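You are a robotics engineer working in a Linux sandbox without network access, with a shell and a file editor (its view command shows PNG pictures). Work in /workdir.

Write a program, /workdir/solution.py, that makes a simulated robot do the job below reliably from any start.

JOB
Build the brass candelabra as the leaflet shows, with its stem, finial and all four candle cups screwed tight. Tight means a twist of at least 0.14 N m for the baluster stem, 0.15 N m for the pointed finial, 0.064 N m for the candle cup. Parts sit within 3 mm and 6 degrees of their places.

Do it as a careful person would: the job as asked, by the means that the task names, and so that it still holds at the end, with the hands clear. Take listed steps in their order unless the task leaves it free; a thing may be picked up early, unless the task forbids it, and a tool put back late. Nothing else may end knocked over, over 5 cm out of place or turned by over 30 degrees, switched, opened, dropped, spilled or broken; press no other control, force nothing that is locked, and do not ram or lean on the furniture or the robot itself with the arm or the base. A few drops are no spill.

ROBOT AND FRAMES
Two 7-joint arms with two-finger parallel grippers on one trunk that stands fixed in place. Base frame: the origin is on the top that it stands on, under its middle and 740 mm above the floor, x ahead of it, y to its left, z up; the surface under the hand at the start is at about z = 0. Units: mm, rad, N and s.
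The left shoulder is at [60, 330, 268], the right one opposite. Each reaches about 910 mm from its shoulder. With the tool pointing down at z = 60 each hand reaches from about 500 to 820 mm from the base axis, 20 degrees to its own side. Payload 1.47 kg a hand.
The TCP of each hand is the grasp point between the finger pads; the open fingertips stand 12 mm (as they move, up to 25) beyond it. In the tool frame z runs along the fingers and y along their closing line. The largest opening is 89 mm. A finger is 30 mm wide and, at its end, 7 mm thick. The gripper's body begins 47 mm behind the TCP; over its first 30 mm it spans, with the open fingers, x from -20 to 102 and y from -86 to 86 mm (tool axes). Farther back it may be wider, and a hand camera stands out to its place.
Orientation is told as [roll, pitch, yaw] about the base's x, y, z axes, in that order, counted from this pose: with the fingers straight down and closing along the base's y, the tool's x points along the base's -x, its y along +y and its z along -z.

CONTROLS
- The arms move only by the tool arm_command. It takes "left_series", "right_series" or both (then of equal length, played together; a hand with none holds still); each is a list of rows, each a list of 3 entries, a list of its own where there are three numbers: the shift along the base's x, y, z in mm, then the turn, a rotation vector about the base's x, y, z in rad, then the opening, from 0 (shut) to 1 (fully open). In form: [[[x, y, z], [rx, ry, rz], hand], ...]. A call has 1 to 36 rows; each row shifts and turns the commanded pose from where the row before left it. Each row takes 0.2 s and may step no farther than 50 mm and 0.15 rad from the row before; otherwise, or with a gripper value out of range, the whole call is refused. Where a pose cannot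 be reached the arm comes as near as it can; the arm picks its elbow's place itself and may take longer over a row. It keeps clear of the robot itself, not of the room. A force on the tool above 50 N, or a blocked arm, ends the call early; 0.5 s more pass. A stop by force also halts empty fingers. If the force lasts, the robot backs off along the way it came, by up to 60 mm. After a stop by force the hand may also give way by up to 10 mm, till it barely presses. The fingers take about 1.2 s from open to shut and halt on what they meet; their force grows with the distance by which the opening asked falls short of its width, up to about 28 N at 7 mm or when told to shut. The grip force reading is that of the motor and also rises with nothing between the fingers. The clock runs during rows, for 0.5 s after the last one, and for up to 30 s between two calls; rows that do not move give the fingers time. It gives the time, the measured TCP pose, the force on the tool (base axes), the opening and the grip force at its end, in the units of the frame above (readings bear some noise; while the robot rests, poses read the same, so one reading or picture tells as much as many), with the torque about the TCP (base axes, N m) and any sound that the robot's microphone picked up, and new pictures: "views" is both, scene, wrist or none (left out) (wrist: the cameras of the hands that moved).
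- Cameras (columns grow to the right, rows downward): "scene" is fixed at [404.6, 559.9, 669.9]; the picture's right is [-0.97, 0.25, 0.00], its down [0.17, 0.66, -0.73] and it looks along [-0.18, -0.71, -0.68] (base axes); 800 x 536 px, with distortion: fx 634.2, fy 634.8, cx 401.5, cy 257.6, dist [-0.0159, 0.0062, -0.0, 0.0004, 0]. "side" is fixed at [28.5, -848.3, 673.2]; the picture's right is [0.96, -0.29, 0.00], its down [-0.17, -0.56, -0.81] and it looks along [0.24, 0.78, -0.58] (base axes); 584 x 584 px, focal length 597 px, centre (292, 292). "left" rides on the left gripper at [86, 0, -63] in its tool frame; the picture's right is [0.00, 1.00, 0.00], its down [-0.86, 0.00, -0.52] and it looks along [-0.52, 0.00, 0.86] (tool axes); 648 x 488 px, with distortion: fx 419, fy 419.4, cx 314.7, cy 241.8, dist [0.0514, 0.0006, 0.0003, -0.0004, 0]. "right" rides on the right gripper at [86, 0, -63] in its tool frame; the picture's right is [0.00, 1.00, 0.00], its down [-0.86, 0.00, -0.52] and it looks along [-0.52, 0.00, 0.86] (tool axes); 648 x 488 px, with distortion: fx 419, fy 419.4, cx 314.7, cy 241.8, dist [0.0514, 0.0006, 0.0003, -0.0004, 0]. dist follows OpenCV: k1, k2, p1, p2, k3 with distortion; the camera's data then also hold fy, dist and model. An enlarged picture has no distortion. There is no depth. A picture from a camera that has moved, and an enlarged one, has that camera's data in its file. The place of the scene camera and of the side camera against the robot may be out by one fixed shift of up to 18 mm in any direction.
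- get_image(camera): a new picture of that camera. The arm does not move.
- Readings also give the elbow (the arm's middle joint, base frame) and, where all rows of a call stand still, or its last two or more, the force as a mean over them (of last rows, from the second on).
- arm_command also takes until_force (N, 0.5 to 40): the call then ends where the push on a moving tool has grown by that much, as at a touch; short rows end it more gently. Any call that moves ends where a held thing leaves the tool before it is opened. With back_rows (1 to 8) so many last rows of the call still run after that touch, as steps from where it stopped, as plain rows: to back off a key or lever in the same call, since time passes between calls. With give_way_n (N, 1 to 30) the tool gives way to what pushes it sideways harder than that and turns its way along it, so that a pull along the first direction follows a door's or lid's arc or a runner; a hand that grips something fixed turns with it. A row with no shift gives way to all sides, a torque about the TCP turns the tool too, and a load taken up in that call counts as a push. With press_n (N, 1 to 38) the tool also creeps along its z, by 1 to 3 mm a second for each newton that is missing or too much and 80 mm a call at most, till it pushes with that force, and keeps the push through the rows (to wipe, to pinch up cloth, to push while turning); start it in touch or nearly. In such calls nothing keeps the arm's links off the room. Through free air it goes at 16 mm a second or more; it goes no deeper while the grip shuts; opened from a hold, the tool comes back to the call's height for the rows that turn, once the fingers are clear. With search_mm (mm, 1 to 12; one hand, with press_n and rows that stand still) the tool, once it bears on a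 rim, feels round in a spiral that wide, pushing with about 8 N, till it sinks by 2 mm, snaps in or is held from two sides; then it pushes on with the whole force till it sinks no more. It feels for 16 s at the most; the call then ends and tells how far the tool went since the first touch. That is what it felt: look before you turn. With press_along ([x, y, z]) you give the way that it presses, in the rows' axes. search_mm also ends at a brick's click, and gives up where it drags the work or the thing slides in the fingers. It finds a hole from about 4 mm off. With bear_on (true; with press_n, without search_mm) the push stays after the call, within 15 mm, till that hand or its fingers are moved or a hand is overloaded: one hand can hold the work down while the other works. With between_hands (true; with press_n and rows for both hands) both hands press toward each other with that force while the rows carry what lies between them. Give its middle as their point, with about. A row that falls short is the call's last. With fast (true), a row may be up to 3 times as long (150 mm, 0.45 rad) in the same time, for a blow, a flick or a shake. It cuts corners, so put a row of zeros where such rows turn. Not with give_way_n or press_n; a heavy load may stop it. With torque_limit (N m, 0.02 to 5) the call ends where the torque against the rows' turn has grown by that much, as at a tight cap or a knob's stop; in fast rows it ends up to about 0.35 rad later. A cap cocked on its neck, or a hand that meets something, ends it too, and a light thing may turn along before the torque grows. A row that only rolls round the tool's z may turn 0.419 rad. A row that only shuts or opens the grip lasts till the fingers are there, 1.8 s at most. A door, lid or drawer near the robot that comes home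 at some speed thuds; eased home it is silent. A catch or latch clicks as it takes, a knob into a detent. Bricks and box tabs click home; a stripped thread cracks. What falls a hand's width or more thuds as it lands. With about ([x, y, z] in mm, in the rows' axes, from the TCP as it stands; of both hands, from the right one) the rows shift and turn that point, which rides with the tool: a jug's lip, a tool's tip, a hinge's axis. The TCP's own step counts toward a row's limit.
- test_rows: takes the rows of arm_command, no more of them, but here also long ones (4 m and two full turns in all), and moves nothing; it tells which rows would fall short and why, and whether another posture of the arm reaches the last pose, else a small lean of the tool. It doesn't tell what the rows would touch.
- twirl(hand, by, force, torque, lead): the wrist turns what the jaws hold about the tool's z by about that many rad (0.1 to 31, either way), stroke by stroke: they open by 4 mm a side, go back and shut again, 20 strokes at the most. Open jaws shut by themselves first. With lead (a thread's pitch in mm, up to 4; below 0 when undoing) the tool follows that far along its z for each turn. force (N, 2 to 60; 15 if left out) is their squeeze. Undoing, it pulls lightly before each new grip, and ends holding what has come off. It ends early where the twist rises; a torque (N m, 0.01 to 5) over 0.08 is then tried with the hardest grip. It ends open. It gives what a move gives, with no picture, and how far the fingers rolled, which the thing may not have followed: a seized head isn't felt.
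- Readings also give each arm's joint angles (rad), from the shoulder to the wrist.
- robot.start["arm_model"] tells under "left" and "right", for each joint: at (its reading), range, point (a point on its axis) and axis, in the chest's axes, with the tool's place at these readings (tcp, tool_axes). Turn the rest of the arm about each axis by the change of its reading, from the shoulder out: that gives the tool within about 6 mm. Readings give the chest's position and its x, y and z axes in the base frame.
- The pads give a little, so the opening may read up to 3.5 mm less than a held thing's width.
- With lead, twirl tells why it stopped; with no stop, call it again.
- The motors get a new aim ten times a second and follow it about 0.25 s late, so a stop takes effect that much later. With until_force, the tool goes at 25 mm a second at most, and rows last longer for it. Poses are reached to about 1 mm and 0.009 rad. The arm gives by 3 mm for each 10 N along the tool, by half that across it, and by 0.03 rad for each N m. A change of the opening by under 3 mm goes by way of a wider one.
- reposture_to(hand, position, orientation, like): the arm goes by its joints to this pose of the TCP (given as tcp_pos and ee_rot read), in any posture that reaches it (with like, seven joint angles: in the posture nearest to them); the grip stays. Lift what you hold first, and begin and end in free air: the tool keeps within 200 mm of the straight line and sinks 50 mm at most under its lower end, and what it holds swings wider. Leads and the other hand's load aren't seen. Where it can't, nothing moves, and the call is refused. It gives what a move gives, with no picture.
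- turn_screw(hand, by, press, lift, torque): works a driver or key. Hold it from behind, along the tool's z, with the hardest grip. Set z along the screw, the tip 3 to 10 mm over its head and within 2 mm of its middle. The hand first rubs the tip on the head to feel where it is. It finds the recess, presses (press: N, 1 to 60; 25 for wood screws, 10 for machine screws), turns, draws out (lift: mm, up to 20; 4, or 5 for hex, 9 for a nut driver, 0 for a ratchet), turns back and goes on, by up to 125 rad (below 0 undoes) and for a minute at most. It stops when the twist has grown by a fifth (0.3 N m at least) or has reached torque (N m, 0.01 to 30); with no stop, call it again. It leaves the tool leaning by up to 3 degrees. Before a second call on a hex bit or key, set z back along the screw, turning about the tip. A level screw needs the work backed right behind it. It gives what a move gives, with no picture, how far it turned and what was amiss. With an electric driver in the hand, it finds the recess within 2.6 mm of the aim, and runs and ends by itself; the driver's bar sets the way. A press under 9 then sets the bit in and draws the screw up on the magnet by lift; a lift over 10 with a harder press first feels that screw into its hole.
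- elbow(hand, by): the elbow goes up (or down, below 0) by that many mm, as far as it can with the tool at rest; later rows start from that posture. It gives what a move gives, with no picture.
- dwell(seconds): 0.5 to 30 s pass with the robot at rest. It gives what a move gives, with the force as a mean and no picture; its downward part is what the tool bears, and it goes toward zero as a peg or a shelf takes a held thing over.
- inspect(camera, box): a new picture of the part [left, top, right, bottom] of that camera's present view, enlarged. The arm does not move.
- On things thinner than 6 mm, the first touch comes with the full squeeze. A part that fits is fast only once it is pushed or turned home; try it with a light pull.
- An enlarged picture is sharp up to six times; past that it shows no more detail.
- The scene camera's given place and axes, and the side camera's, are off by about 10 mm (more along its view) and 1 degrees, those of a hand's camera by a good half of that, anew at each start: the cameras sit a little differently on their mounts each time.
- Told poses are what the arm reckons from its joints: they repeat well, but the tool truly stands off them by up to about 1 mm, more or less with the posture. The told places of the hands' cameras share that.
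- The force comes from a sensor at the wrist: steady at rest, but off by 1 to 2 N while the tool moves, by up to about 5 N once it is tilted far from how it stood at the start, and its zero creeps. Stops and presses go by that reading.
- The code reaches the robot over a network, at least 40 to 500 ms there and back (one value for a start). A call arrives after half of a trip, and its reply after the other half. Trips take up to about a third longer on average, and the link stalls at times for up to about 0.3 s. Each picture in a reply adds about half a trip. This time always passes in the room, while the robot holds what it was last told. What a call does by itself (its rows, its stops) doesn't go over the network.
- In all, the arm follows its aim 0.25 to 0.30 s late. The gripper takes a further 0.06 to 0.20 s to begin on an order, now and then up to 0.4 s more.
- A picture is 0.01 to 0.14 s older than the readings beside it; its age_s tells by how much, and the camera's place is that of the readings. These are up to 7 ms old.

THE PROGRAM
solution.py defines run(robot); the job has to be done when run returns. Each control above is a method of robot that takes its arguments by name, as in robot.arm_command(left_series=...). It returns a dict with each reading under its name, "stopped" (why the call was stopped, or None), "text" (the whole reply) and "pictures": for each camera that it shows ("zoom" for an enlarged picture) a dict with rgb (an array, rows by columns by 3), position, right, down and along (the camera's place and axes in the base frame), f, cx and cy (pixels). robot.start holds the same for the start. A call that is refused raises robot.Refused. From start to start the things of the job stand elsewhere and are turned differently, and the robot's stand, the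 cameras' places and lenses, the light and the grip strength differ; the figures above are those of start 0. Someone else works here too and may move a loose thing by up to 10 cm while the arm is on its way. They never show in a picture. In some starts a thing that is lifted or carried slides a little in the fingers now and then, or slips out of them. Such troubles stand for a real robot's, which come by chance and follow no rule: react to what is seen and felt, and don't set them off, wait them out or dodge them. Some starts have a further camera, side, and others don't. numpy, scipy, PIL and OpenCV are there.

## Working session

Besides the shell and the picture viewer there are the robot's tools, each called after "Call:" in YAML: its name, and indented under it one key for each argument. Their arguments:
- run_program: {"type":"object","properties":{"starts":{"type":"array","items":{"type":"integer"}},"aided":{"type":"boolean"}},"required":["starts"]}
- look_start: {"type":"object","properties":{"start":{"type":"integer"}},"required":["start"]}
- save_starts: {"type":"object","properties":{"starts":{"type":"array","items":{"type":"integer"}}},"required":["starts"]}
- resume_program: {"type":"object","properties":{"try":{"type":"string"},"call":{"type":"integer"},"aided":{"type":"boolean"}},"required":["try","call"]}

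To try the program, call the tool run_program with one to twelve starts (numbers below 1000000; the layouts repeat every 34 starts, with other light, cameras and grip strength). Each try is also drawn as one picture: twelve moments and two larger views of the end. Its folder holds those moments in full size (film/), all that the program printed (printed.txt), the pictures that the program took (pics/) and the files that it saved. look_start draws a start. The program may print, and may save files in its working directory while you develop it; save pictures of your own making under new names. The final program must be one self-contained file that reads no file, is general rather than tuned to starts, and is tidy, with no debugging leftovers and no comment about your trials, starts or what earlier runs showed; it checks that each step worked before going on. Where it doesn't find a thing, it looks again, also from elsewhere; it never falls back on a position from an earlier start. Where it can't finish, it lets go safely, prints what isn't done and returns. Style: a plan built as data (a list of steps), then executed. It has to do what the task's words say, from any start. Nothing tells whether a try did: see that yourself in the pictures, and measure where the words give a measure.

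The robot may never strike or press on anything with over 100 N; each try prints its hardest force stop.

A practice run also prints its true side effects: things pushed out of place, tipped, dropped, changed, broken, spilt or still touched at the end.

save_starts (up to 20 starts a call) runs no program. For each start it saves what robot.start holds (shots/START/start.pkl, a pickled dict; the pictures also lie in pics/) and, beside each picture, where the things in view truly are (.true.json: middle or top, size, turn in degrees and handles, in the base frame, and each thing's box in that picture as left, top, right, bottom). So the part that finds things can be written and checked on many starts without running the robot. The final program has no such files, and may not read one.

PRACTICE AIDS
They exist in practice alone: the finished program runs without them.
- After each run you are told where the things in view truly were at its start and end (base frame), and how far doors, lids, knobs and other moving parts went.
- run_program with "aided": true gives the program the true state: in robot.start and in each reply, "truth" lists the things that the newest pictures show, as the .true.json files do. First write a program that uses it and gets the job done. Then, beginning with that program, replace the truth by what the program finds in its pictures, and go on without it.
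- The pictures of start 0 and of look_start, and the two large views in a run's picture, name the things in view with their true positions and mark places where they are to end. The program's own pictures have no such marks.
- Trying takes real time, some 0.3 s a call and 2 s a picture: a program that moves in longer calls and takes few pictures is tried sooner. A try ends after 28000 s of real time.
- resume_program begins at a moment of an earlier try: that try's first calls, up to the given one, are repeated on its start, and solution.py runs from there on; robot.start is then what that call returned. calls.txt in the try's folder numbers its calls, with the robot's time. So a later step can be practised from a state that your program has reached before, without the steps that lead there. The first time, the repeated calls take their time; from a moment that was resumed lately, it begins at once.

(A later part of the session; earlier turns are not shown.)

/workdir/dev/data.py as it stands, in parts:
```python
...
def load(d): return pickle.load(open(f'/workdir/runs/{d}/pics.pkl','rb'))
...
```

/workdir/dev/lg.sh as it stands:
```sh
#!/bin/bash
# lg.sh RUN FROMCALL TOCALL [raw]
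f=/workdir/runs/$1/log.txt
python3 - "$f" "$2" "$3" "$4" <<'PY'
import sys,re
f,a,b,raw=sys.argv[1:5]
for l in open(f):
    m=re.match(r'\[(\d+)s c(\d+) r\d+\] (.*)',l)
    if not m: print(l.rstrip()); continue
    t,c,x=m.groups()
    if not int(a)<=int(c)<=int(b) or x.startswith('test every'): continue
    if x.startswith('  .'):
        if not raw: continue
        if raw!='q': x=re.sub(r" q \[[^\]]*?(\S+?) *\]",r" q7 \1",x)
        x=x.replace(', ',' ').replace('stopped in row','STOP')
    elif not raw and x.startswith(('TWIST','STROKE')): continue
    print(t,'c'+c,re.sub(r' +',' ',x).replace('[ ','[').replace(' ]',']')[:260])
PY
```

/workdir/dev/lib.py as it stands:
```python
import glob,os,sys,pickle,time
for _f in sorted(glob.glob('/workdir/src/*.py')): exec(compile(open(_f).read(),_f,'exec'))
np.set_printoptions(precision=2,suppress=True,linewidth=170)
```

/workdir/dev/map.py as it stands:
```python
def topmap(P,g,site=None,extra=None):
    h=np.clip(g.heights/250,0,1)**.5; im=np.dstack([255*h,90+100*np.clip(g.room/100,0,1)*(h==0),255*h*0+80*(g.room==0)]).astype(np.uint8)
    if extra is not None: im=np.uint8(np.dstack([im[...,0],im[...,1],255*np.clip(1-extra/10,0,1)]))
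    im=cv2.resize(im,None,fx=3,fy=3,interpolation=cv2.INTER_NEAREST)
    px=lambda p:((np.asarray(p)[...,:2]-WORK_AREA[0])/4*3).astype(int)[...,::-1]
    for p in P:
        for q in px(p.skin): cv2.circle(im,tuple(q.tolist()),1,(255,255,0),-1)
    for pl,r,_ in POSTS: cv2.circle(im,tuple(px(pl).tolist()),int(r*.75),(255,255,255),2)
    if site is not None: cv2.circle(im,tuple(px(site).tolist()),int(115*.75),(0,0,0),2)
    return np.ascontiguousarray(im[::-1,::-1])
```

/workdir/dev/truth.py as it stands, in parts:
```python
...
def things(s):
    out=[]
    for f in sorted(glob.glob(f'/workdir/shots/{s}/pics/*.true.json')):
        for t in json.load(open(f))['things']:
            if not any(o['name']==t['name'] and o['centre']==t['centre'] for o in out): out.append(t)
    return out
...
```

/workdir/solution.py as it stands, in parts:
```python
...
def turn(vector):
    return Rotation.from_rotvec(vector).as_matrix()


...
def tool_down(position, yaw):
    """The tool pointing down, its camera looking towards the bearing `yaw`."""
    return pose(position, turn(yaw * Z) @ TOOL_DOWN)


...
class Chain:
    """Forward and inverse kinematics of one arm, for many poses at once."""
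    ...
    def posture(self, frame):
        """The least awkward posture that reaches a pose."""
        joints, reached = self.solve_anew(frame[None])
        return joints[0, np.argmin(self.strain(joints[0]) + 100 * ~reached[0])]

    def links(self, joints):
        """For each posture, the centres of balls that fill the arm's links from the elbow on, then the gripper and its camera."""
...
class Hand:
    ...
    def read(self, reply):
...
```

```bash
cd /workdir && for r in 140 144 157; do grep -c "refused" runs/014_start$r/log.txt; done; grep -h "refused" runs/014_start140/log.txt runs/014_start157/log.txt | cut -c1-330 | head -6; grep -B1 -E "\. r \[4[0-9]\.[0-9], -8[0-9][0-9]" runs/014_start144/log.txt | sed -E 's/F .* g / g /' | cut -c1-170 | head -24; cat dev/dry2.py | head -60
```

```text
0
0
2
[889s c478 r1245] refused it found no way there; nothing moved
[889s c479 r1246] refused it found no way there; nothing moved
[5s c5 r5]   . l [399.5, 250.2, 350.5] [ 0. -0. -0.]  g 88.7 q [ 1.03 -0.56 -0.59  2.1  -0.3   1.52 -2.61] left joints allow a turn about the tool's z of: [1.396, -6.109]
[9s c6 r8]   . r [43.5, -889.8, 419.6] [0.   0.   1.54]  g 88.7 q [-1.57  0.42 -0.05  0.92  0.02  1.8  -0.01]
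--
[58s c41 r67]   . l [300.4, 430.4, 319.6] [-0.01 -0.   -0.39]  g 88.7 q [-1.74 -1.21  0.67  2.34  0.65  1.87  1.5 ] left joints allow a turn about the tool's z of: [6.283
[64s c43 r77]   . r [43.4, -889.8, 419.6] [0.   0.   1.54]  g 88.7 q [-1.57  0.42 -0.05  0.92  0.02  1.8  -0.01] right joints allow a turn about the tool's z of: [3.142, 
--
[236s c141 r357]   . l [43.5, 889.9, 419.9] [ 0.    0.   -1.54]  g 88.7 q [-1.57  0.42 -0.05  0.92  0.02  1.8  -0.01] left joints allow a turn about the tool's z of: [3.1
[240s c142 r361]   . r [43.4, -890.0, 419.9] [-0.   -0.    1.55]  g 88.7 q [-1.57  0.43 -0.05  0.91  0.02  1.81 -0.02]
--
[488s c272 r715] PICK hub [466. 159.   9.] tilt 0 pinch 0 cost 0.1 fetch l[466. 159.  26.] lean 0 c0.0 bring l[321. 207. 165.] lean 0 c0.1
[493s c273 r719]   . r [42.4, -889.4, 419.7] [-0.   -0.01  1.54]  g 39.4 q [-1.58  0.43 -0.04  0.91  0.02  1.81 -0.01]
--
[1004s c588 r1370] PICK arm [212. 368.   8.] tilt 81 pinch 4 cost 7.2 fetch l[232. 405.  32.] lean 14 c1.6 bring l[414.  -2. 354.] lean 81 c1.1
[1010s c589 r1375]   . r [43.2, -889.6, 420.1] [ 0.   -0.    1.54]  g 19.0 q [-1.6   0.43 -0.01  0.91  0.    1.81 -0.  ]
--
[1097s c646 r1500] PICK arm [471. 396.  29.] tilt 0 pinch 0 cost 1.2 fetch l[467. 410.  44.] lean 0 c0.0 bring l[326. 166. 183.] lean 0 c1.2
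[1102s c647 r1505]   . r [44.6, -889.5, 420.3] [-0.   -0.    1.54]  g 19.7 q [-1.57  0.43 -0.04  0.91  0.02  1.81 -0.01]
--
[1847s c1114 r2687]   . r [228.0, 200.2, 329.0] [-0.   -0.   -2.25]  g 42.5 q [ 0.92  0.3   0.43  1.39 -0.12  1.48  0.46] right joints allow a turn about the tool's z of:
[1851s c1115 r2690]   . r [42.9, -889.5, 420.2] [-0.    0.    1.54]  g 42.5 q [-1.57  0.41 -0.05  0.93  0.02  1.79 -0.01]
import sys
__name__='x'
exec(open('/workdir/dev/plantest.py').read())
def scene(d):
    if d.startswith('009'):
        P=pickle.load(open(f'/workdir/runs/{d}/parts.pkl','rb')); g=pickle.load(open(f'/workdir/runs/{d}/ground.pkl','rb'))
        g.elbow_room=g.STEP*ndimage.distance_transform_edt(~(np.pad(np.zeros_like(g.heights[:-1,1:-1]>0),((0,1),(1,1)),constant_values=True)|ndimage.binary_opening(g.heights>130,iterations=2)))
        return P,g
    s=pickle.load(open(f'/workdir/runs/{d}/stock0.pkl','rb'))
    g=Ground.__new__(Ground); g.__dict__.update(s['ground']); return [Part(k,f,u,m) for k,f,u,m in s['parts']],g
ALL=RUNS+['011_start6']+[f'012_start{s}' for s in (106,110,112,119,123)]
if sys.argv[1] in '01':
  for d in (sys.argv[2:] or ALL[int(sys.argv[1])::2]):
    print(d); t0=time.time(); dry(*scene(d)); print('  ',round(time.time()-t0),'s',flush=True)
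```

```bash
cd /workdir && cat dev/sub.py dev/build.py dev/st.py; cat > /tmp/pk.py <<'E'
import pickle,sys
exec(open('/workdir/solution.py').read().split('# ---- dev hooks')[0])
st=pickle.load(open('/workdir/shots/10/start.pkl','rb'))
np.set_printoptions(precision=2,suppress=True,linewidth=200)
for side,o in (('left',1),('right',-1)):
    c=Chain(st,side); print(c.limits)
    for reach,h in ((560,420),(400,450),(400,520),(400,560),(380,560),(360,560),(360,580),(340,580)):
        hd=1.6*o
        f=tool_down(c.shoulder*[1,1,0]+turn(hd*Z)@X*reach+h*Z,hd+np.pi)
        q=c.posture(f); L=c.links(q[None])[0]
        print(reach,h,q,'elbow',L[0].round(),'max|y|',np.abs(L[:,1]).max().round(), 'wrist',L[-3].round())
E
python3 /tmp/pk.py
```

```text
def sub(f,a,b,n=1):
    f='/workdir/src/'+f+'.py'; s=open(f).read(); assert s.count(a)>=1,(f,a); open(f,'w').write(s.replace(a,b) if n==0 else s.replace(a,b,n))
def fn(f,start,end,new):
    """replace from the text `start` up to (not including) the text `end`"""
    f='/workdir/src/'+f+'.py'; s=open(f).read(); i=s.index(start); j=s.index(end,i+1) if end else len(s); open(f,'w').write(s[:i]+new+s[j:])
import glob,sys,re
src=''.join(open(f).read() for f in sorted(glob.glob('/workdir/src/*.py')))
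if 'final' in sys.argv:
    src=''.join(l for l in src.splitlines(True) if not l.rstrip().endswith('# DEV'))
    src=re.sub(r'\n{4,}','\n\n\n',src).rstrip()+'\n'
else: src+=open('/workdir/dev/hooks.py').read()
compile(src,'s','exec'); open('/workdir/solution.py','w').write(src); print(len(src.splitlines()),'lines')
exec(open('/workdir/dev/data.py').read())
exec(open('/workdir/dev/map.py').read().split("if __name__")[0])
def stock(run,n=0,views=False):
    d=pickle.load(open(f'/workdir/runs/{run}/stock{n}.pkl','rb'))
    P=[Part(k,f,s,m) for k,f,s,m in d['parts']]; g=Ground.__new__(Ground); g.__dict__.update(d['ground'])
    if not views: return P,g
    L={}
    for s in d['lens']: L[s]=Lens(); L[s].__dict__.update(d['lens'][s])
    vs=[]
    for v in d['views']:
        w=View.__new__(View); w.__dict__.update(v); w.rgb=cv2.imdecode(v['rgb'],1); w.lens=L[v['lens']]; vs.append(w)
    return P,g,vs
[[-3.05 -2.02 -3.05 -0.05 -3.05 -1.66 -3.05]
 [ 3.05  2.06  3.05  3.16  3.05  3.11  3.05]]
560 420 [-1.6   0.42  0.    0.92 -0.    1.8   0.  ] elbow [ 55. 497. 514.] max|y| 976.0 wrist [ 44. 890. 570.]
400 450 [-1.6  -0.18  0.    1.6  -0.    1.73  0.  ] elbow [ 60. 328. 566.] max|y| 816.0 wrist [ 48. 730. 600.]
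400 520 [-1.6  -0.05  0.    1.23 -0.    1.97  0.  ] elbow [ 59. 367. 563.] max|y| 816.0 wrist [ 48. 730. 670.]
400 560 [-1.6   0.09  0.    0.9  -0.    2.15  0.  ] elbow [ 58. 409. 555.] max|y| 816.0 wrist [ 48. 730. 710.]
380 560 [-1.6   0.    0.    1.02 -0.    2.12  0.  ] elbow [ 58. 383. 561.] max|y| 796.0 wrist [ 49. 710. 710.]
360 560 [-1.6  -0.08  0.    1.11 -0.    2.11  0.  ] elbow [ 59. 360. 564.] max|y| 776.0 wrist [ 50. 690. 710.]
360 580 [-1.6   0.01  0.    0.93 -0.    2.21  0.  ] elbow [ 58. 384. 561.] max|y| 776.0 wrist [ 50. 690. 730.]
340 580 [-1.6  -0.07  0.    1.02 -0.    2.19  0.  ] elbow [ 59. 361. 564.] max|y| 756.0 wrist [ 50. 670. 730.]
[[-3.05 -2.02 -3.05 -0.05 -3.05 -1.66 -3.05]
 [ 3.05  2.06  3.05  3.16  3.05  3.11  3.05]]
560 420 [-1.6   0.42  0.    0.92 -0.    1.8   0.  ] elbow [  55. -498.  514.] max|y| 976.0 wrist [  44. -890.  570.]
400 450 [-1.6  -0.18  0.    1.59  0.    1.73  0.  ] elbow [  60. -328.  566.] max|y| 816.0 wrist [  48. -730.  600.]
400 520 [-1.6  -0.05  0.    1.23 -0.    1.97  0.  ] elbow [  59. -368.  563.] max|y| 816.0 wrist [  48. -730.  670.]
400 560 [-1.6   0.09  0.    0.9  -0.    2.15  0.  ] elbow [  58. -409.  555.] max|y| 816.0 wrist [  48. -730.  710.]
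380 560 [-1.6   0.    0.    1.01 -0.    2.12  0.  ] elbow [  58. -383.  561.] max|y| 796.0 wrist [  49. -710.  710.]
360 560 [-1.6  -0.08  0.    1.11 -0.    2.11  0.  ] elbow [  59. -360.  564.] max|y| 776.0 wrist [  50. -690.  710.]
360 580 [-1.6   0.01  0.    0.92 -0.    2.21  0.  ] elbow [  58. -385.  561.] max|y| 776.0 wrist [  50. -690.  730.]
340 580 [-1.6  -0.07  0.    1.02 -0.    2.19  0.  ] elbow [  59. -361.  564.] max|y| 756.0 wrist [  50. -670.  730.]
```

```bash
cd /workdir && cat dev/truth.py | head -20; grep -n "WORK_AREA *=" src/*.py; python3 - <<'E'
import json,glob
names={}
for s in range(34):
    T={}
    for f in glob.glob(f'/workdir/shots/{s}/pics/*.true.json'):
        d=json.load(open(f))
        for t in (d if isinstance(d,list) else d.get('things',[])):
            T[t['name']]=t
    if s==0: print(list(T)); print([t for n,t in T.items() if 'leaf' in n])
    P=[t.get('middle') or t.get('top') for n,t in T.items() if any(k in n for k in ('foot','stem','hub','finial','arm','pan','cup')) and 'board' not in n]
    import numpy as np
    P=np.array(P)
    print(s,P.min(0)[:2].round(),P.max(0)[:2].round(),[(np.round(t.get('middle') or t.get('top'))).tolist() for n,t in T.items() if 'leaf' in n])
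E
```

```text
import json,glob,numpy as np
def things(s):
    out=[]
    for f in sorted(glob.glob(f'/workdir/shots/{s}/pics/*.true.json')):
        for t in json.load(open(f))['things']:
            if not any(o['name']==t['name'] and o['centre']==t['centre'] for o in out): out.append(t)
    return out
SHORT={'candelabra foot':'foot','arm hub':'hub','scroll arm':'arm','drip pan':'pan','baluster stem':'stem','pointed finial':'finial','candle cup':'cup'}
src/f_find.py:5:WORK_AREA = np.array([[-40, -500], [680, 660]])
['candelabra foot', 'arm hub', 'scroll arm', 'drip pan', 'baluster stem', 'pointed finial', 'candle cup']
[]Traceback (most recent call last):
  File "<stdin>", line 13, in <module>
    return umr_minimum(a, axis, None, out, keepdims, initial, where)
TypeError: '<=' not supported between instances of 'NoneType' and 'NoneType'
```

```bash
cd /workdir && python3 - <<'E'
exec(open('dev/truth.py').read())
for s in range(34):
    P=np.array([t['centre'] for t in things(s)])
    print(s,len(P),P.min(0)[:2].round(),P.max(0)[:2].round())
E
cat src/f_find.py | head -80
```

```text
0 16 [ 102. -373.] [495. 226.]
1 16 [  52. -375.] [533. 289.]
2 16 [ 159. -213.] [542. 423.]
3 16 [ 153. -268.] [558. 306.]
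4 16 [ 173. -316.] [520. 296.]
5 16 [ 190. -311.] [480. 245.]
6 16 [ 147. -347.] [498. 234.]
7 16 [  76. -332.] [422. 241.]
8 16 [ 134. -169.] [523. 397.]
9 16 [ 105. -282.] [419. 340.]
10 16 [117.  21.] [594. 562.]
11 16 [  96. -320.] [485. 152.]
12 16 [  31. -313.] [437. 266.]
13 16 [ 134. -314.] [501. 315.]
14 16 [ 160. -287.] [528. 308.]
15 16 [ 146. -182.] [518. 430.]
16 16 [ 154. -366.] [488. 269.]
17 16 [ 135. -326.] [466. 323.]
18 16 [ 106. -275.] [471. 314.]
19 16 [  67. -250.] [491. 189.]
20 16 [ 139. -350.] [492. 212.]
21 16 [ 129. -277.] [472. 313.]
22 16 [ 174. -280.] [580. 286.]
23 16 [ 121. -311.] [467. 275.]
24 16 [ 129. -251.] [476. 312.]
25 16 [ 134. -408.] [514. 208.]
26 16 [ 120. -218.] [510. 381.]
27 16 [ 177. -263.] [517. 296.]
28 16 [ 137. -106.] [531. 518.]
29 16 [ 193. -228.] [504. 452.]
30 16 [ 171. -186.] [453. 439.]
31 16 [ 178. -408.] [541. 244.]
32 16 [ 130. -147.] [492. 419.]
33 16 [ 148. -347.] [509. 317.]


# ---------------------------------------------------------------- finding the parts

WORK_AREA = np.array([[-40, -500], [680, 660]])
COUNTS = {"foot": 1, "stem": 1, "pan": 4, "hub": 1, "finial": 1, "cup": 4, "arm": 4}
USUAL_RATING = {"foot": 0.056, "stem": 0.125, "pan": 0.082, "hub": 0.072, "finial": 0.2, "cup": 0.125, "arm": 0.14}
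PEG_TOP = 16.0


def laid_flat(view, image, height, step):
    """The image as it falls on a level plane over the work area, in cells of `step` mm (x down, y across)."""
    camera = inverse(view.camera)
    to_camera = np.c_[step * camera[:3, 1], step * camera[:3, 0], apply(camera, np.r_[WORK_AREA[0], height])]
    scale = image.shape[1] / view.size[0]
    to_pixels = np.r_[np.c_[np.diag(view.focal) * scale, (view.centre + 0.5) * scale - 0.5], [Z]] @ to_camera
    size = (np.diff(WORK_AREA, axis=0)[0, ::-1] // step).astype(int)
    return cv2.warpPerspective(image, to_pixels, size, flags=cv2.INTER_LINEAR | cv2.WARP_INVERSE_MAP)


class BrassVolume:
    """For every small cell over the table, the share of the views that see brass through it."""

    STEP, LOW = 2.0, np.r_[WORK_AREA[0], -6]

    def __init__(self, views):
        votes = []
        for view in views:
            brass = cv2.morphologyEx(view.brass(), cv2.MORPH_CLOSE, np.ones((3, 3)))
            weight = (0.5 + 0.5 * np.maximum(brass, view.table())) * view.lens.beside_fingers
            votes.append(np.uint8(255 * np.dstack([brass * weight, weight])))
        levels = []
        for height in np.arange(self.LOW[2], 150, self.STEP):
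            total = sum(laid_flat(view, vote, height, self.STEP).astype(np.uint16) for view, vote in zip(views, votes))
            levels.append(np.uint8(total[..., 0] * np.float32(250) / (total[..., 1] + 130)))
        self.cells = np.stack(levels, -1)

    def at(self, points):
        index = np.moveaxis((points - np.float32(self.LOW)) / self.STEP + 0.5, -1, 0).astype(np.intp)
        return self.cells.ravel()[np.ravel_multi_index(index, self.cells.shape, mode="clip")] / np.float32(250)

    def seeds(self):
        return np.argwhere(self.cells[::2, ::2, ::2] > 120) * 2 * self.STEP + self.LOW

    def erase(self, shape, frame):
        """Takes a part that has been found out of the volume."""
        seeds = np.argwhere(self.cells > 60)
        seeds = seeds[np.linalg.norm(seeds * self.STEP + self.LOW - apply(frame, shape.middle), axis=1) < shape.span]
        explained = shape.distance(apply(inverse(frame), seeds * self.STEP + self.LOW)) < 3
        self.cells[tuple(seeds[explained].T)] = 60

    def match(self, shape, rotations, positions, count):
        """How well each pose fits: brass inside the shape and none just outside it."""
        scores = []
        probes = np.float32([shape.inside[:count], shape.outside[:count]]).reshape(-1, 3)
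        for i in range(0, len(positions), 2000):
            points = probes @ np.float32(rotations[i:i + 2000]).transpose(0, 2, 1) + np.float32(positions[i:i + 2000, None])
            values = self.at(points).reshape(len(points), 2, -1).mean(2)
            sunk = np.maximum(-points[:, :points.shape[1] // 2, 2].min(1) - 2, 0)
            scores.append(values[:, 0] - values[:, 1] - 0.02 * sunk)
        return np.concatenate(scores)

    def climb(self, shape, frame, freedom, random):
        """Improves a pose by random trials; freedom scales the three shifts and the three turns."""
        centre, rotation = apply(frame, shape.middle), frame[:3, :3]
        for size in np.geomspace(3, 0.6, 7):
            trials = random.normal(size=(60, 6)) * freedom * size * np.r_[1, 1, 1, [3 / shape.span] * 3]
            trials[0] = 0
            rotations = turn(trials[:, 3:]) @ rotation
            scores = self.match(shape, rotations, centre + trials[:, :3] - rotations @ shape.middle, 300)
            best = trials[np.argsort(-scores)[:5]].mean(0)
            centre, rotation = centre + best[:3], turn(best[3:]) @ rotation
        return float(scores.max()), pose(centre - rotation @ shape.middle, rotation)

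    def upright_poses(self, kind):
        seeds = self.seeds()
        spots = np.unique(seeds[seeds[:, 2] < 40, :2], axis=0)
        positions = np.concatenate([np.c_[spots, np.full(len(spots), z)] for z in ((0, PEG_TOP) if kind == "pan" else (0,))])
        return np.broadcast_to(np.eye(3), (len(positions), 3, 3)), positions
```

```bash
cd /workdir && python3 - <<'E'
import pickle,numpy as np
for s in list(range(0,34,3))+[10,28]:
    st=pickle.load(open(f'shots/{s}/start.pkl','rb'))
    print(s,{k:np.round(v['position']).tolist() for k,v in st['pictures'].items() if k in('scene','side')}, st['left_tcp_pos'],st['right_tcp_pos'])
E
dev/lg.sh 014_start146 238 244 q | cut -c1-250; grep -n "arm is not where" -B3 runs/014_start140/log.txt runs/014_start157/log.txt runs/014_start159/log.txt runs/014_start145/log.txt runs/014_start146/log.txt| grep FIT | cut -c1-200
```

```text
0 {'scene': [405.0, 560.0, 670.0], 'side': [28.0, -848.0, 673.0]} [386.8, -67.3, 318.6] [348.2, -537.6, 327.3]
3 {'scene': [-19.0, -405.0, 830.0], 'side': [436.0, 608.0, 756.0]} [459.2, 56.4, 246.5] [443.0, -315.2, 250.6]
6 {'scene': [559.0, 565.0, 627.0], 'side': [82.0, -171.0, 1002.0]} [462.4, -22.3, 244.2] [415.5, -437.8, 342.9]
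9 {'scene': [-45.0, -463.0, 799.0], 'side': [213.0, 629.0, 739.0]} [445.9, 123.7, 250.6] [411.6, -292.3, 266.1]
12 {'scene': [292.0, 924.0, 907.0], 'side': [-132.0, -177.0, 966.0]} [387.1, 56.8, 318.4] [377.4, -268.7, 350.5]
15 {'scene': [-298.0, -441.0, 1166.0], 'side': [182.0, 852.0, 719.0]} [348.0, 179.6, 350.2] [356.1, -162.2, 349.4]
18 {'scene': [64.0, -87.0, 1056.0], 'side': [315.0, -896.0, 474.0]} [460.7, 46.5, 246.8] [429.7, -464.8, 316.4]
21 {'scene': [-66.0, -362.0, 869.0], 'side': [195.0, 607.0, 780.0]} [384.1, 75.6, 293.4] [466.9, -335.2, 271.2]
24 {'scene': [258.0, 647.0, 743.0], 'side': [-221.0, -343.0, 781.0]} [446.1, 123.7, 273.3] [383.6, -257.5, 295.2]
27 {'scene': [-169.0, -422.0, 797.0], 'side': [206.0, 892.0, 1044.0]} [359.3, 156.1, 338.3] [427.0, -178.7, 277.4]
30 {'scene': [68.0, 703.0, 717.0], 'side': [55.0, -309.0, 825.0]} [428.2, 174.1, 288.9] [347.6, -182.2, 340.6]
33 {'scene': [279.0, -899.0, 1093.0], 'side': [92.0, 748.0, 524.0]} [461.8, 34.8, 220.3] [445.9, -460.1, 275.8]
10 {'scene': [-164.0, -276.0, 652.0], 'side': [-73.0, 927.0, 651.0]} [446.7, 460.0, 275.9] [389.6, 34.9, 286.4]
28 {'scene': [127.0, 845.0, 721.0], 'side': [-42.0, -296.0, 784.0]} [470.4, 413.2, 259.8] [533.6, -31.1, 249.7]
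377 c238  . r [364.0 207.9 31.7] [-0. 0.01 -2.09] F [-0.3 0.2 -1.3] T [0.01 -0.01 0.0] g 8.0 q [1.03 0.73 0.03 1.58 -0.02 0.83 0.02] right joints allow a turn about the tool's z of: [3.491 -3.491] stops so far: 21 the hardest at 86 N
379 c239  . r [363.0 208.4 25.1] [0. 0.01 -2.09] F [-0.2 -0.1 -0.1] T [0.02 -0.06 0.01] g 8.0 q [1.03 0.74 0.03 1.58 -0.03 0.81 0.02] right joints allow a turn about the tool's z of: [3.491 -3.491] stops so far: 21 the hardest at 86 N STOP 7 (right h
381 c240  . r [363.1 208.4 25.3] [0. 0.01 -2.09] F [-0.1 -0.5 0.4] T [0.05 -0.06 0.03] g 20.4 q [1.03 0.74 0.03 1.58 -0.03 0.81 0.02] right joints allow a turn about the tool's z of: [3.491 -3.491] stops so far: 21 the hardest at 86 N
383 c241  . r [363.4 207.1 329.8] [0. 0.01 -2.09] F [-0.1 0.0 -0.2] T [0.0 -0.01 0.04] g 20.4 q [1.02 0.55 0.07 0.99 -0.04 1.59 0.02] right joints allow a turn about the tool's z of: [3.142 -3.142] stops so far: 21 the hardest at 86 N
383 c241 PICK hub [427. 287. 9.] tilt 0 pinch 0 cost 0.0 fetch l[427. 287. 26.] lean 0 c0.0 bring l[428. 413. 165.] lean 0 c0.0
387 c242  . r [212.5 -794.3 364.2] [-0.15 -0.32 2.04] F [-0.2 1.5 -0.8] T [0.02 0.0 0.07] g 20.4 q [-1.32 0.41 0.02 1.08 0.08 1.99 -0.15] the right wrist leant on something up to 140 N stops so far: 22 the hardest at 86 N stopped (right hand): the fo
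388 c243  . r [184.6 -709.1 449.0] [-0. 0. 1.89] F [-0.4 0.1 -0.8] T [0.0 -0.05 0.03] g 20.4 q [-1.26 -0.19 0.01 1.6 0. 1.73 0.] stops so far: 22 the hardest at 86 N
390 c244  . r [47.8 -729.8 449.7] [-0. -0. 1.54] F [-0.1 -0.3 -0.6] T [0.04 -0.02 0.02] g 20.4 q [-1.54 -0.18 -0.05 1.59 -0.01 1.73 0.01] stops so far: 22 the hardest at 86 N
runs/014_start140/log.txt-872-[1351s c788 r1923] FIT 87 arm at [326.72  19.85 139.77] moved [-0.27 -0.41 -0.12] [ 0.5  -0.   -0.22] support 0.11
runs/014_start140/log.txt-953-[1545s c897 r2211] FIT 92 arm at [351.76  10.93 140.36] moved [-0.38 -0.46  0.06] [ 0.33 -0.17  0.04] support 0.11
runs/014_start157/log.txt-1265-[2016s c1103 r2843] FIT 98 arm at [294.8  -37.45 140.06] moved [ 1.12 -0.41  0.45] [ 0.49 -0.57 -0.11] support 0.12
runs/014_start157/log.txt-1345-[2215s c1211 r3123] FIT 103 arm at [295.06 -39.2  140.36] moved [ 0.41 -2.58  0.85] [-0.01  0.2  -0.46] support 0.14
runs/014_start159/log.txt-961-[1385s c860 r2026] FIT 92 arm at [313.83 -22.69 141.05] moved [0.51 1.04 0.52] [-0.96 -0.34  2.02] support 0.1
runs/014_start159/log.txt-1042-[1563s c969 r2281] FIT 97 arm at [312.47 -22.56 139.56] moved [-0.18 -0.74 -1.2 ] [0.39 0.6  0.01] support 0.11
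runs/014_start145/log.txt-1156-[1813s c1094 r2601] FIT 98 arm at [361.78  49.04 139.74] moved [ 1.47 -0.93  0.98] [-0.37  0.45 -0.02] support 0.15
runs/014_start146/log.txt-1558-[2199s c1502 r3067] FIT 96 arm at [411.69 422.26 139.88] moved [-0.1   0.54  0.4 ] [ 0.58 -0.33 -0.55] support 0.13
runs/014_start146/log.txt-1858-[2632s c1801 r3810] FIT 113 arm at [444.26 403.98 139.79] moved [-0.11 -1.68 -0.2 ] [-0.07  0.32 -0.19] support 0.12
```

```bash
cd /workdir && python3 - <<'E'
import cv2,numpy as np
ims=[cv2.imread(f) for f in ('runs/014_start140/fits/087_fit_arm.jpg','runs/014_start159/fits/092_fit_arm.jpg','runs/014_start146/fits/113_fit_arm.jpg')]
cv2.imwrite('view/a.png',np.vstack(ims))
E
for r in 140 144 145 146 157 159; do awk '/STEP \(.mount., .cup., 1/{f=1} f&&/FIT .* arm/{printf "%s ",$NF}' runs/014_start$r/log.txt; echo -n " | pans: "; awk '/STEP \(.mount., .pan., 1/{f=1} /STEP \(.mount., .cup., 1/{f=0} f&&/FIT .* arm/{printf "%s ",$NF}' runs/014_start$r/log.txt;  echo -n " | pan seat: "; awk '/SEAT pan/{printf "%s ",$NF}' runs/014_start$r/log.txt; echo; done
```

```text
0.23 0.25 0.11 0.11 0.27 0.29  | pans: 0.35 0.27 0.41 0.3  | pan seat: 0.4 0.39 0.43 0.42 
0.29 0.21 0.23 0.28  | pans: 0.45 0.33 0.42 0.44  | pan seat: 0.44 0.39 0.45 0.44 
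0.25 0.26 0.24 0.15 0.15  | pans: 0.26 0.28 0.41 0.31  | pan seat: 0.41 0.41 0.47 0.45 
0.24 0.13 0.2 0.19 0.12 0.24  | pans: 0.38 0.33 0.25 0.33  | pan seat: 0.46 0.43 0.39 0.42 
0.17 0.12 0.14 0.28 0.17 0.28  | pans: 0.24 0.33 0.45 0.37  | pan seat: 0.39 0.43 0.45 0.42 
0.24 0.22 0.1 0.11 0.18 0.19  | pans: 0.4 0.32 0.34 0.37  | pan seat: 0.47 0.4 0.43 0.44 
```

View /workdir/view/a.png

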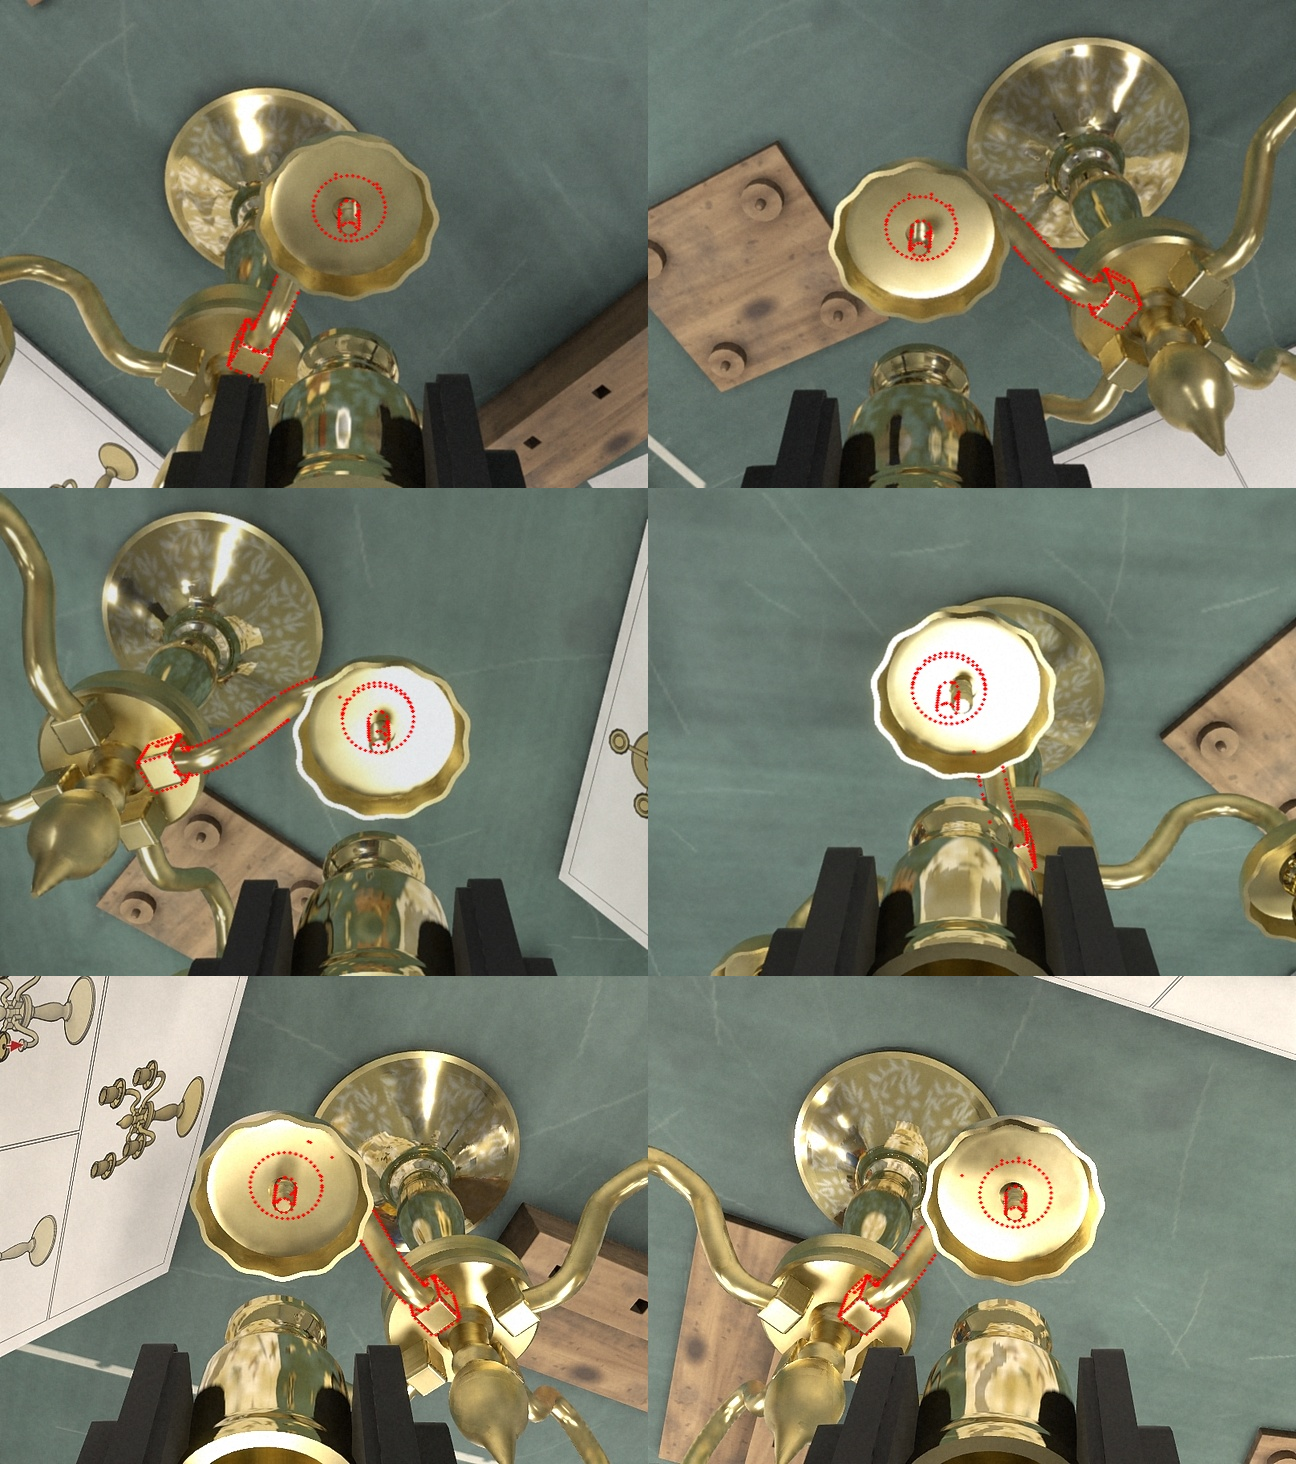

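```bash
cd /workdir && cat dev/hold.py | head -30; cat src/d_view.py | sed -n 1,110p; sed -n 80,187p src/f_find.py
```

```text
exec(open('/workdir/dev/lib.py').read())
def loadfit(run,n):
    d=pickle.load(open(f'/workdir/runs/{run}/fits/{n:03d}.pkl','rb')); vs=[]
    for v in d['views']:
        w=View.__new__(View); w.__dict__.update(v); w.rgb=cv2.imdecode(v['rgb'],1); w.screens=np.float32(v['screens']); w.load=np.float32(v['load'])
        w.lens=Lens(); w.lens.__dict__.update(v['lens']); vs.append(w)
    d['views']=vs; return d
def drawfit(kind,frame,v):
    im=v.rgb.copy(); p,a,o=visible_edges(SHAPES[kind],frame,v)
    for uv in (v.project(p) if len(p) else []): cv2.circle(im,tuple((uv*8).round().astype(int).tolist()),8,(255,0,0),-1,cv2.LINE_AA,3)
    return cv2.resize(im,(648,488))[:,:,::-1]

# ---------------------------------------------------------------- pictures

CAMERA_ON_TOOL = pose((86, 0, -63), nearest_rotation(np.array([[0, 1, 0], [-0.8564, 0, -0.5163], [-0.5163, 0, 0.8564]]).T))


def ramp(values, low, high):
    return np.clip((np.float32(values) - low) / (high - low), 0, 1)


class Lens:
    """What is learnt about a hand camera: how it really sits on its mount, and its colour cast."""

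    def __init__(self):
        self.mount = np.eye(4)
        self.offsets = []
        self.table_tint = np.zeros(2)
        self.beside_fingers = None

    def remount(self, error):
        self.mount = pose(error[:3], turn(np.array(error[3:]) / 1000))


class View:
    """An undistorted picture, with the pose of the tool that took it."""

    def __init__(self, picture, lens, tcp):
        self.lens = lens
        self.screens = self.load = np.zeros((0, 3))  # points on what stands in the way, and on what the hand holds
        self.focal = np.array([picture["f"], picture.get("fy", picture["f"])])
        self.centre = np.array([picture["cx"], picture["cy"]])
        self.rgb = np.ascontiguousarray(picture["rgb"])
        if "dist" in picture:
            matrix = np.r_[np.c_[np.diag(self.focal), self.centre], [Z]]
            maps = cv2.initUndistortRectifyMap(matrix, np.array(picture["dist"], float), None, matrix,
                                               self.rgb.shape[1::-1], cv2.CV_32FC1)
            self.rgb = cv2.remap(self.rgb, *maps, cv2.INTER_LINEAR, borderMode=cv2.BORDER_REPLICATE)
        self.size = np.array(self.rgb.shape[1::-1])
        axes = nearest_rotation(np.array([picture["right"], picture["down"], picture["along"]]).T)
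        tool = pose(picture["position"], axes) @ inverse(CAMERA_ON_TOOL)
        lens.offsets.append(tcp - tool[:3, 3])
        self.tool = shifted(tool, np.mean(lens.offsets, 0))

    @property
    def camera(self):
        return self.tool @ CAMERA_ON_TOOL @ self.lens.mount

    def project(self, points):
        local = apply(inverse(self.camera).astype(points.dtype), points)
        return (local[..., :2] / np.maximum(local[..., 2:], 1) * self.focal + self.centre).astype(np.float32)

    def sample(self, image, points):
        pixels = self.project(points)
        return cv2.remap(image, pixels.reshape(len(points), -1, 2), None, cv2.INTER_LINEAR).reshape(*points.shape[:-1], -1)

    def sees(self, points):
        pixels = self.project(points)
        return ((pixels > 10) & (pixels < self.size - 11)).all(-1)

    def cropped(self, point, radius):
        """The part of the view round a point."""
        middle, half = self.project(point), radius * self.pixels_per_mm(point) + 14
        low, high = np.clip([middle - half, middle + half], 0, self.size).astype(int)
        part = copy.copy(self)
        part.rgb, part.centre, part.size = self.rgb[low[1]:high[1], low[0]:high[0]], self.centre - low, high - low
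        return part

    def hues(self):
        """Redness and yellowness of every pixel, relative to the table's."""
        logs = np.log(cv2.GaussianBlur(self.rgb.astype(np.float32), (0, 0), 0.8) + 6)
        return logs[..., :2] - logs[..., 1:] - np.float32(self.lens.table_tint)

    def brass(self):
        """How much each pixel looks like brass, glare included (0 to 1)."""
        red, yellow = self.hues().transpose(2, 0, 1)
        needed = 0.55 * np.maximum(red, 0) * ramp(-np.float32(self.rgb[..., 0]), -235, -170)
        hue = ramp(yellow - needed, 0.03, 0.14) * ramp(self.rgb[..., 1], 22, 42) * ramp(red, -0.1, -0.03)
        return np.maximum(hue, ramp(self.rgb[..., 0], 225, 245))

    def table(self):
        """How much each pixel looks like the bare table (0 to 1)."""
        return (1 - ramp(np.linalg.norm(self.hues(), axis=2), 0.07, 0.12)) * ramp(self.rgb[..., 1], 25, 45)

    def rays(self, pixels):
        return np.c_[(pixels - self.centre) / self.focal, np.ones(len(pixels))]

    def pixels_per_mm(self, point):
        return self.focal[0] / length(point - self.camera[:3, 3])


def shared_marks(views):
    """Marks that two views both show: the views' numbers and the two sight lines, in their cameras' axes."""
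    sift, matcher = cv2.SIFT_create(1000, contrastThreshold=0.008, enable_precise_upscale=True), cv2.BFMatcher()
    features = []
    for view in views:
        grey = np.uint8(255 * np.sqrt(cv2.cvtColor(view.rgb, cv2.COLOR_RGB2GRAY) / 255))
        spots, descriptors = sift.detectAndCompute(grey, None)
        features.append((unit(view.rays(cv2.KeyPoint_convert(spots))), descriptors))
    owners, rays = [], []
    for i, j in itertools.combinations(range(len(views)), 2):
        matches = sorted((best.distance / second.distance, best.queryIdx, best.trainIdx)
                         for best, second in matcher.knnMatch(features[i][1], features[j][1], k=2))
        for ratio, first, second in matches[:60]:
            if ratio < 0.75:
                owners.append((i, j))
                rays.append((features[i][0][first], features[j][0][second]))
    return np.array(owners), np.array(rays)


def crossing(views, owners, rays):

    def tumbled_poses(self, kind, random):
        """For the cells that stand out most in each patch of the table, the turns that suit them best."""
        shape, seeds = SHAPES[kind], self.seeds()
        seeds = seeds[(seeds[:, 2] > 0) & (seeds[:, 2] < 60)]
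        ring = 0.6 * shape.girth * np.array([turn(Z * k * np.pi / 4) @ X for k in range(8)])
        standing_out = self.at(seeds) - self.at(seeds[:, None] + ring).mean(1)
        seeds = seeds[np.argsort(-standing_out)[:np.sum(standing_out > 0.1)]]
        patch = seeds[:, :2] // 16 @ [1, 1000]
        seeds = seeds[np.sort(np.concatenate([np.flatnonzero(patch == label)[:6] for label in np.unique(patch)] + [[]]).astype(int))[:900]]
        turns = Rotation.random(4000 if kind == "arm" else 400, rng=random).as_matrix()
        probes = np.float32((shape.inside[:16] - shape.heart) @ turns.transpose(0, 2, 1))
        best = np.array([np.argsort(-self.at(probes + np.float32(seed)).sum(1))[:30] for seed in seeds], int).ravel()
        return turns[best], np.repeat(seeds, 30, 0) - turns[best] @ shape.heart

    def candidates(self, kind, upright, wanted):
        """The best distinct poses for a kind of part, standing upright or lying anyhow, with their scores."""
        shape, random = SHAPES[kind], np.random.default_rng(0)
        rotations, positions = self.upright_poses(kind) if upright else self.tumbled_poses(kind, random)
        if not len(positions):
            return []
        freedom = np.array([1, 1, 0, 0, 0, 0] if upright else [1] * 6)
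        best = distinct(kind, self.match(shape, rotations, positions, 100), rotations, positions, 14, wanted * (2 if upright else 8))
        scores, frames = map(np.array, zip(*(self.climb(shape, pose(positions[i], rotations[i]), freedom, random) for i in best)))
        return [(scores[i], frames[i]) for i in distinct(kind, scores, frames[:, :3, :3], frames[:, :3, 3], 10, wanted)]


def distinct(kind, scores, rotations, positions, spacing, count):
    """The numbers of the best poses, leaving out those that are much like a better one."""
    marks = np.array([(0, 0, 0), (ARM_REACH, 0, 58), (55, 0, 4)] if kind == "arm" else [(0, 0, 0), (0, 0, max(SHAPES[kind].height, 30))])
    marks = marks @ rotations.transpose(0, 2, 1) + positions[:, None]
    left, chosen = np.argsort(-scores), []
    while len(left) and len(chosen) < count:
        chosen.append(left[0])
        left = left[np.linalg.norm(marks[left] - marks[left[0]], axis=2).max(1) > spacing]
    return chosen


@dataclass(eq=False)
class Part:
    kind: str
    frame: np.ndarray
    support: float = 0.0
    mounted: bool = False
    tight: bool = False
    checked: bool = False  # seen in its seat since it was last let go

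    @property
    def shape(self):
        return SHAPES[self.kind]

    @property
    def centre(self):
        return apply(self.frame, self.shape.middle)

    @property
    def skin(self):
        return apply(self.frame, self.shape.skin)

    @property
    def tilt(self):
        return angle(self.frame[:3, 2], Z)

    def overlaps(self, other):
        if length(self.centre - other.centre) > (self.shape.span + other.shape.span) / 2:
            return False
        return any((first.shape.distance(apply(inverse(first.frame), second.skin)) < 1.5).mean() > 0.22
                   for first, second in ((self, other), (other, self)))


def views_of(part, views):
    """Cut-outs of up to eight views that show the part clear of the fingers, the closest first."""
    probes = part.skin[:20, None]
    shown = [view for view in views if view.sees(probes).all() and view.sample(view.lens.beside_fingers, probes).min() > 0.5]
    shown.sort(key=lambda view: -view.pixels_per_mm(part.centre))
    return [view.cropped(part.centre, 0.8 * part.shape.span + 10) for view in shown[:8]]


def best_fit(kind, frame, views, slack, **options):
    """Fits a part to the views, trying several turns where its holes or scallops make that matter."""
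    repeat, tries = {"hub": (np.pi / 2, 5), "pan": (np.pi / 6, 2)}.get(kind, (0, 1))
    starts = [frame @ pose(rotation=turn(Z * repeat * k / tries)) for k in range(tries)]
    frame, support = max((fit(SHAPES[kind], start, views, slack, **options) for start in starts), key=lambda fitted: fitted[1])
    return Part(kind, shifted(frame, max(0, -apply(frame, SHAPES[kind].points)[:, 2].min()) * Z), support)


def find_parts(views, wanted, known=()):
    """Looks in the views for so many parts of each kind, apart from the known ones; the plainest are taken first."""
    volume, found = BrassVolume(views), []
    for part in known:
        volume.erase(part.shape, part.frame)
    for (upright, needed), kind in itertools.product(((True, 0.55), (False, 0.6), (False, 0.55), (True, 0.4), (False, 0.4)), wanted):
        missing = wanted[kind] - sum(part.kind == kind for part in found)
        if not missing or (upright and kind == "arm"):
            continue
        rated = []
        for score, frame in volume.candidates(kind, upright, missing + 3):
            slack = (2, 2, 1, 0.1, 0.1, 10) if upright else (2, 2, 3, 5, 5, 5)
            part = best_fit(kind, frame, views_of(Part(kind, frame), views), slack, reach=(4, 2), play=0.6)
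            rated.append((score * part.support / USUAL_RATING[kind], part))
        for rating, part in sorted(rated, key=lambda entry: -entry[0]):
            if DEBUG is not None:  # DEV
                DEBUG.append((rating, part))  # DEV
            if missing and rating > needed and not any(part.overlaps(other) for other in [*known, *found]):
                found.append(part)
                volume.erase(part.shape, part.frame)
                missing -= 1
    return found
```

```bash
cd /workdir && awk "/STEP \(.mount., .cup., 1/{f=1} /STEP \(.mount., .cup., 3/{f=0} f" runs/014_start144/log.txt | grep -v "  \. \|test " | cut -c1-170
```

```text
[1360s c822 r1860] STEP ('mount', 'cup', 1)
[1362s c823 r1863] PICK cup [426.  83.  21.] tilt 0 pinch 0 cost 2.1 fetch l[426.  83.  45.] lean 0 c2.1 bring l[331. 118. 230.] lean 0 c0.0
[1372s c831 r1875] FIT 75 cup at [426.08  82.11   0.  ] moved [-0.25 -0.97  0.  ] [ 0.02 -0.   -0.05] support 0.43
[1384s c836 r1886] BRING l[331. 118. 229.] lean 0 c0.0
[1393s c841 r1898] HOLD 76 cup at [331.17 118.32 250.08] moved [-0.08 -0.02  1.03] [-0.01 -0.48 -0.01] support 0.48
[1397s c846 r1906] FIT 77 arm at [322.4  189.92 139.86] moved [-0.55 -0.67 -0.26] [ 0.6   0.1  -0.46] support 0.29
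[1404s c850 r1915] SINK 4.9 [ 0.4 -1.   0.9] [ 0.41 -1.12]
[1409s c851 r1924] STROKE 0.8 [330.7 116.9 233.3] [ 0.3 -2.1  2.8] [ 0.14  0.04 -0.01]
[1420s c856 r1941] STROKE 1.6 [330.6 116.9 233.6] [-0.1 -1.6  3.2] [ 0.19  0.04 -0.01]
[1432s c861 r1962] STROKE 2.41 [331.2 116.5 232.7] [-0.4 -1.9  4.6] [0.23 0.05 0.02]
[1441s c866 r1976] STROKE 2.65 [330.5 116.6 232. ] [ 0.5 -2.9  3.5] [ 0.14 -0.04 -0.01]
[1446s c867 r1989] STROKE 3.13 [330.6 115.8 232.3] [ 1.2 -2.2  1. ] [ 0.13  0.   -0.05]
[1454s c873 r2001] TWIST 0.04 [-0.5 -1.5  3.3]
[1456s c874 r2004] TWIST 0.07 [-0.5 -1.5  3.7]
[1457s c875 r2006] TWIST 0.1 [-0.5 -2.4  4.2]
[1458s c876 r2009] TWIST 0.1 [-0.2 -1.1  3.9]
[1460s c877 r2012] TWIST 0.12 [-0.5 -2.5  3.6]
[1461s c878 r2015] TWIST 0.12 [-0.5 -2.4  3.6]
[1468s c885 r2026] FIT 78 cup at [330.3  116.85 184.95] moved [-0.01 -0.75  0.42] [ 1.64  0.63 -0.15] support 0.29
[1468s c885 r2026] FIT 79 cup at [330.35 116.82 185.07] moved [ 0.03 -0.78 -4.81] [ 1.64  0.59 -0.17] support 0.29
[1468s c885 r2027] FIT 80 cup at [331.63 116.57 190.25] moved [ 0.89 -0.86 -4.98] [ 1.18 -0.58  0.41] support 0.13
[1468s c885 r2027] SEAT cup [-0.24 -0.15  0.43] 1.8 0.29
[1468s c885 r2027] STEP ('mount', 'cup', 2)
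[1470s c886 r2029] PICK cup [208. -78.  21.] tilt 0 pinch 0 cost 0.0 fetch l[208. -78.  45.] lean 0 c0.0 bring l[412. 217. 230.] lean 0 c0.0
[1481s c894 r2044] FIT 81 cup at [206.77 -78.49   0.  ] moved [-0.9  -0.82  0.  ] [-0.01  0.    1.16] support 0.4
[1493s c899 r2056] BRING l[412. 217. 230.] lean 0 c0.0
[1499s c904 r2065] HOLD 82 cup at [412.1  216.33 250.3 ] moved [-1.33 -0.31  1.19] [-0.41 -0.01  0.  ] support 0.47
[1504s c909 r2073] FIT 83 arm at [339.36 210.53 139.93] moved [0.08 0.35 0.13] [0.22 0.56 0.38] support 0.21
[1512s c913 r2084] SINK 4.1 [0.  0.2 0.8] [ 0.6  -0.87]
[1515s c914 r2094] STROKE 0.83 [413.1 217.2 233. ] [ 1.4 -0.3  2.7] [ 0.1   0.12 -0.01]
[1526s c919 r2114] STROKE 1.64 [413.  217.3 232.9] [ 2.3 -0.2  3. ] [ 0.13 -0.07  0.  ]
[1538s c924 r2133] STROKE 2.47 [413.3 217.3 231.8] [ 2.7 -0.5  2.8] [0.14 0.03 0.  ]
[1547s c929 r2147] STROKE 2.65 [413.2 217.6 232.4] [-0.3 -0.9  3.5] [0.09 0.25 0.01]
[1553s c930 r2165] STROKE 3.13 [413.1 217.3 232. ] [0.7 0.3 2. ] [ 0.19  0.04 -0.09]
[1561s c936 r2180] TWIST 0.08 [ 0.7 -1.7  3.8]
[1562s c937 r2184] TWIST 0.1 [ 0.6 -1.6  3.8]
[1563s c938 r2187] TWIST 0.09 [ 0.4 -1.4  3.7]
[1565s c939 r2190] TWIST 0.08 [ 0.2 -1.   3.5]
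[1566s c940 r2193] TWIST 0.05 [-0.2 -1.1  3.3]
[1567s c941 r2196] TWIST 0.05 [ 0.3 -1.4  3.4]
[1569s c942 r2199] TWIST 0.03 [ 0.2 -1.   3.6]
[1570s c943 r2202] TWIST 0.08 [ 0.7 -1.8  3.2]
[1571s c944 r2205] TWIST 0.05 [ 0.6 -1.6  3. ]
[1572s c945 r2209] TWIST 0.1 [ 1.  -1.6  3. ]
[1574s c946 r2213] TWIST 0.12 [ 0.7 -1.9  3.5]
[1575s c947 r2217] TWIST 0.08 [ 0.8 -1.4  3.6]
[1576s c948 r2221] TWIST 0.11 [-0.2 -1.4  2.3]
[1578s c949 r2224] TWIST 0.1 [ 0.4 -1.3  3.1]
[1579s c950 r2227] TWIST 0.14 [ 0.2 -2.   3.5]
[1580s c951 r2230] TWIST 0.14 [ 0.2 -2.   3.4]
[1588s c958 r2240] FIT 84 cup at [411.94 217.91 185.21] moved [0.33 0.03 0.23] [ 0.19  1.45 -0.19] support 0.29
[1588s c958 r2240] FIT 85 cup at [411.96 217.9  185.33] moved [ 0.36  0.01 -5.01] [ 0.2   1.47 -0.44] support 0.29
[1588s c958 r2241] FIT 86 cup at [413.3  218.41 190.31] moved [ 1.12  0.28 -5.37] [ 0.89 -0.12 -1.21] support 0.14
[1588s c958 r2241] SEAT cup [-0.17  0.08  0.35] 1.5 0.29
```

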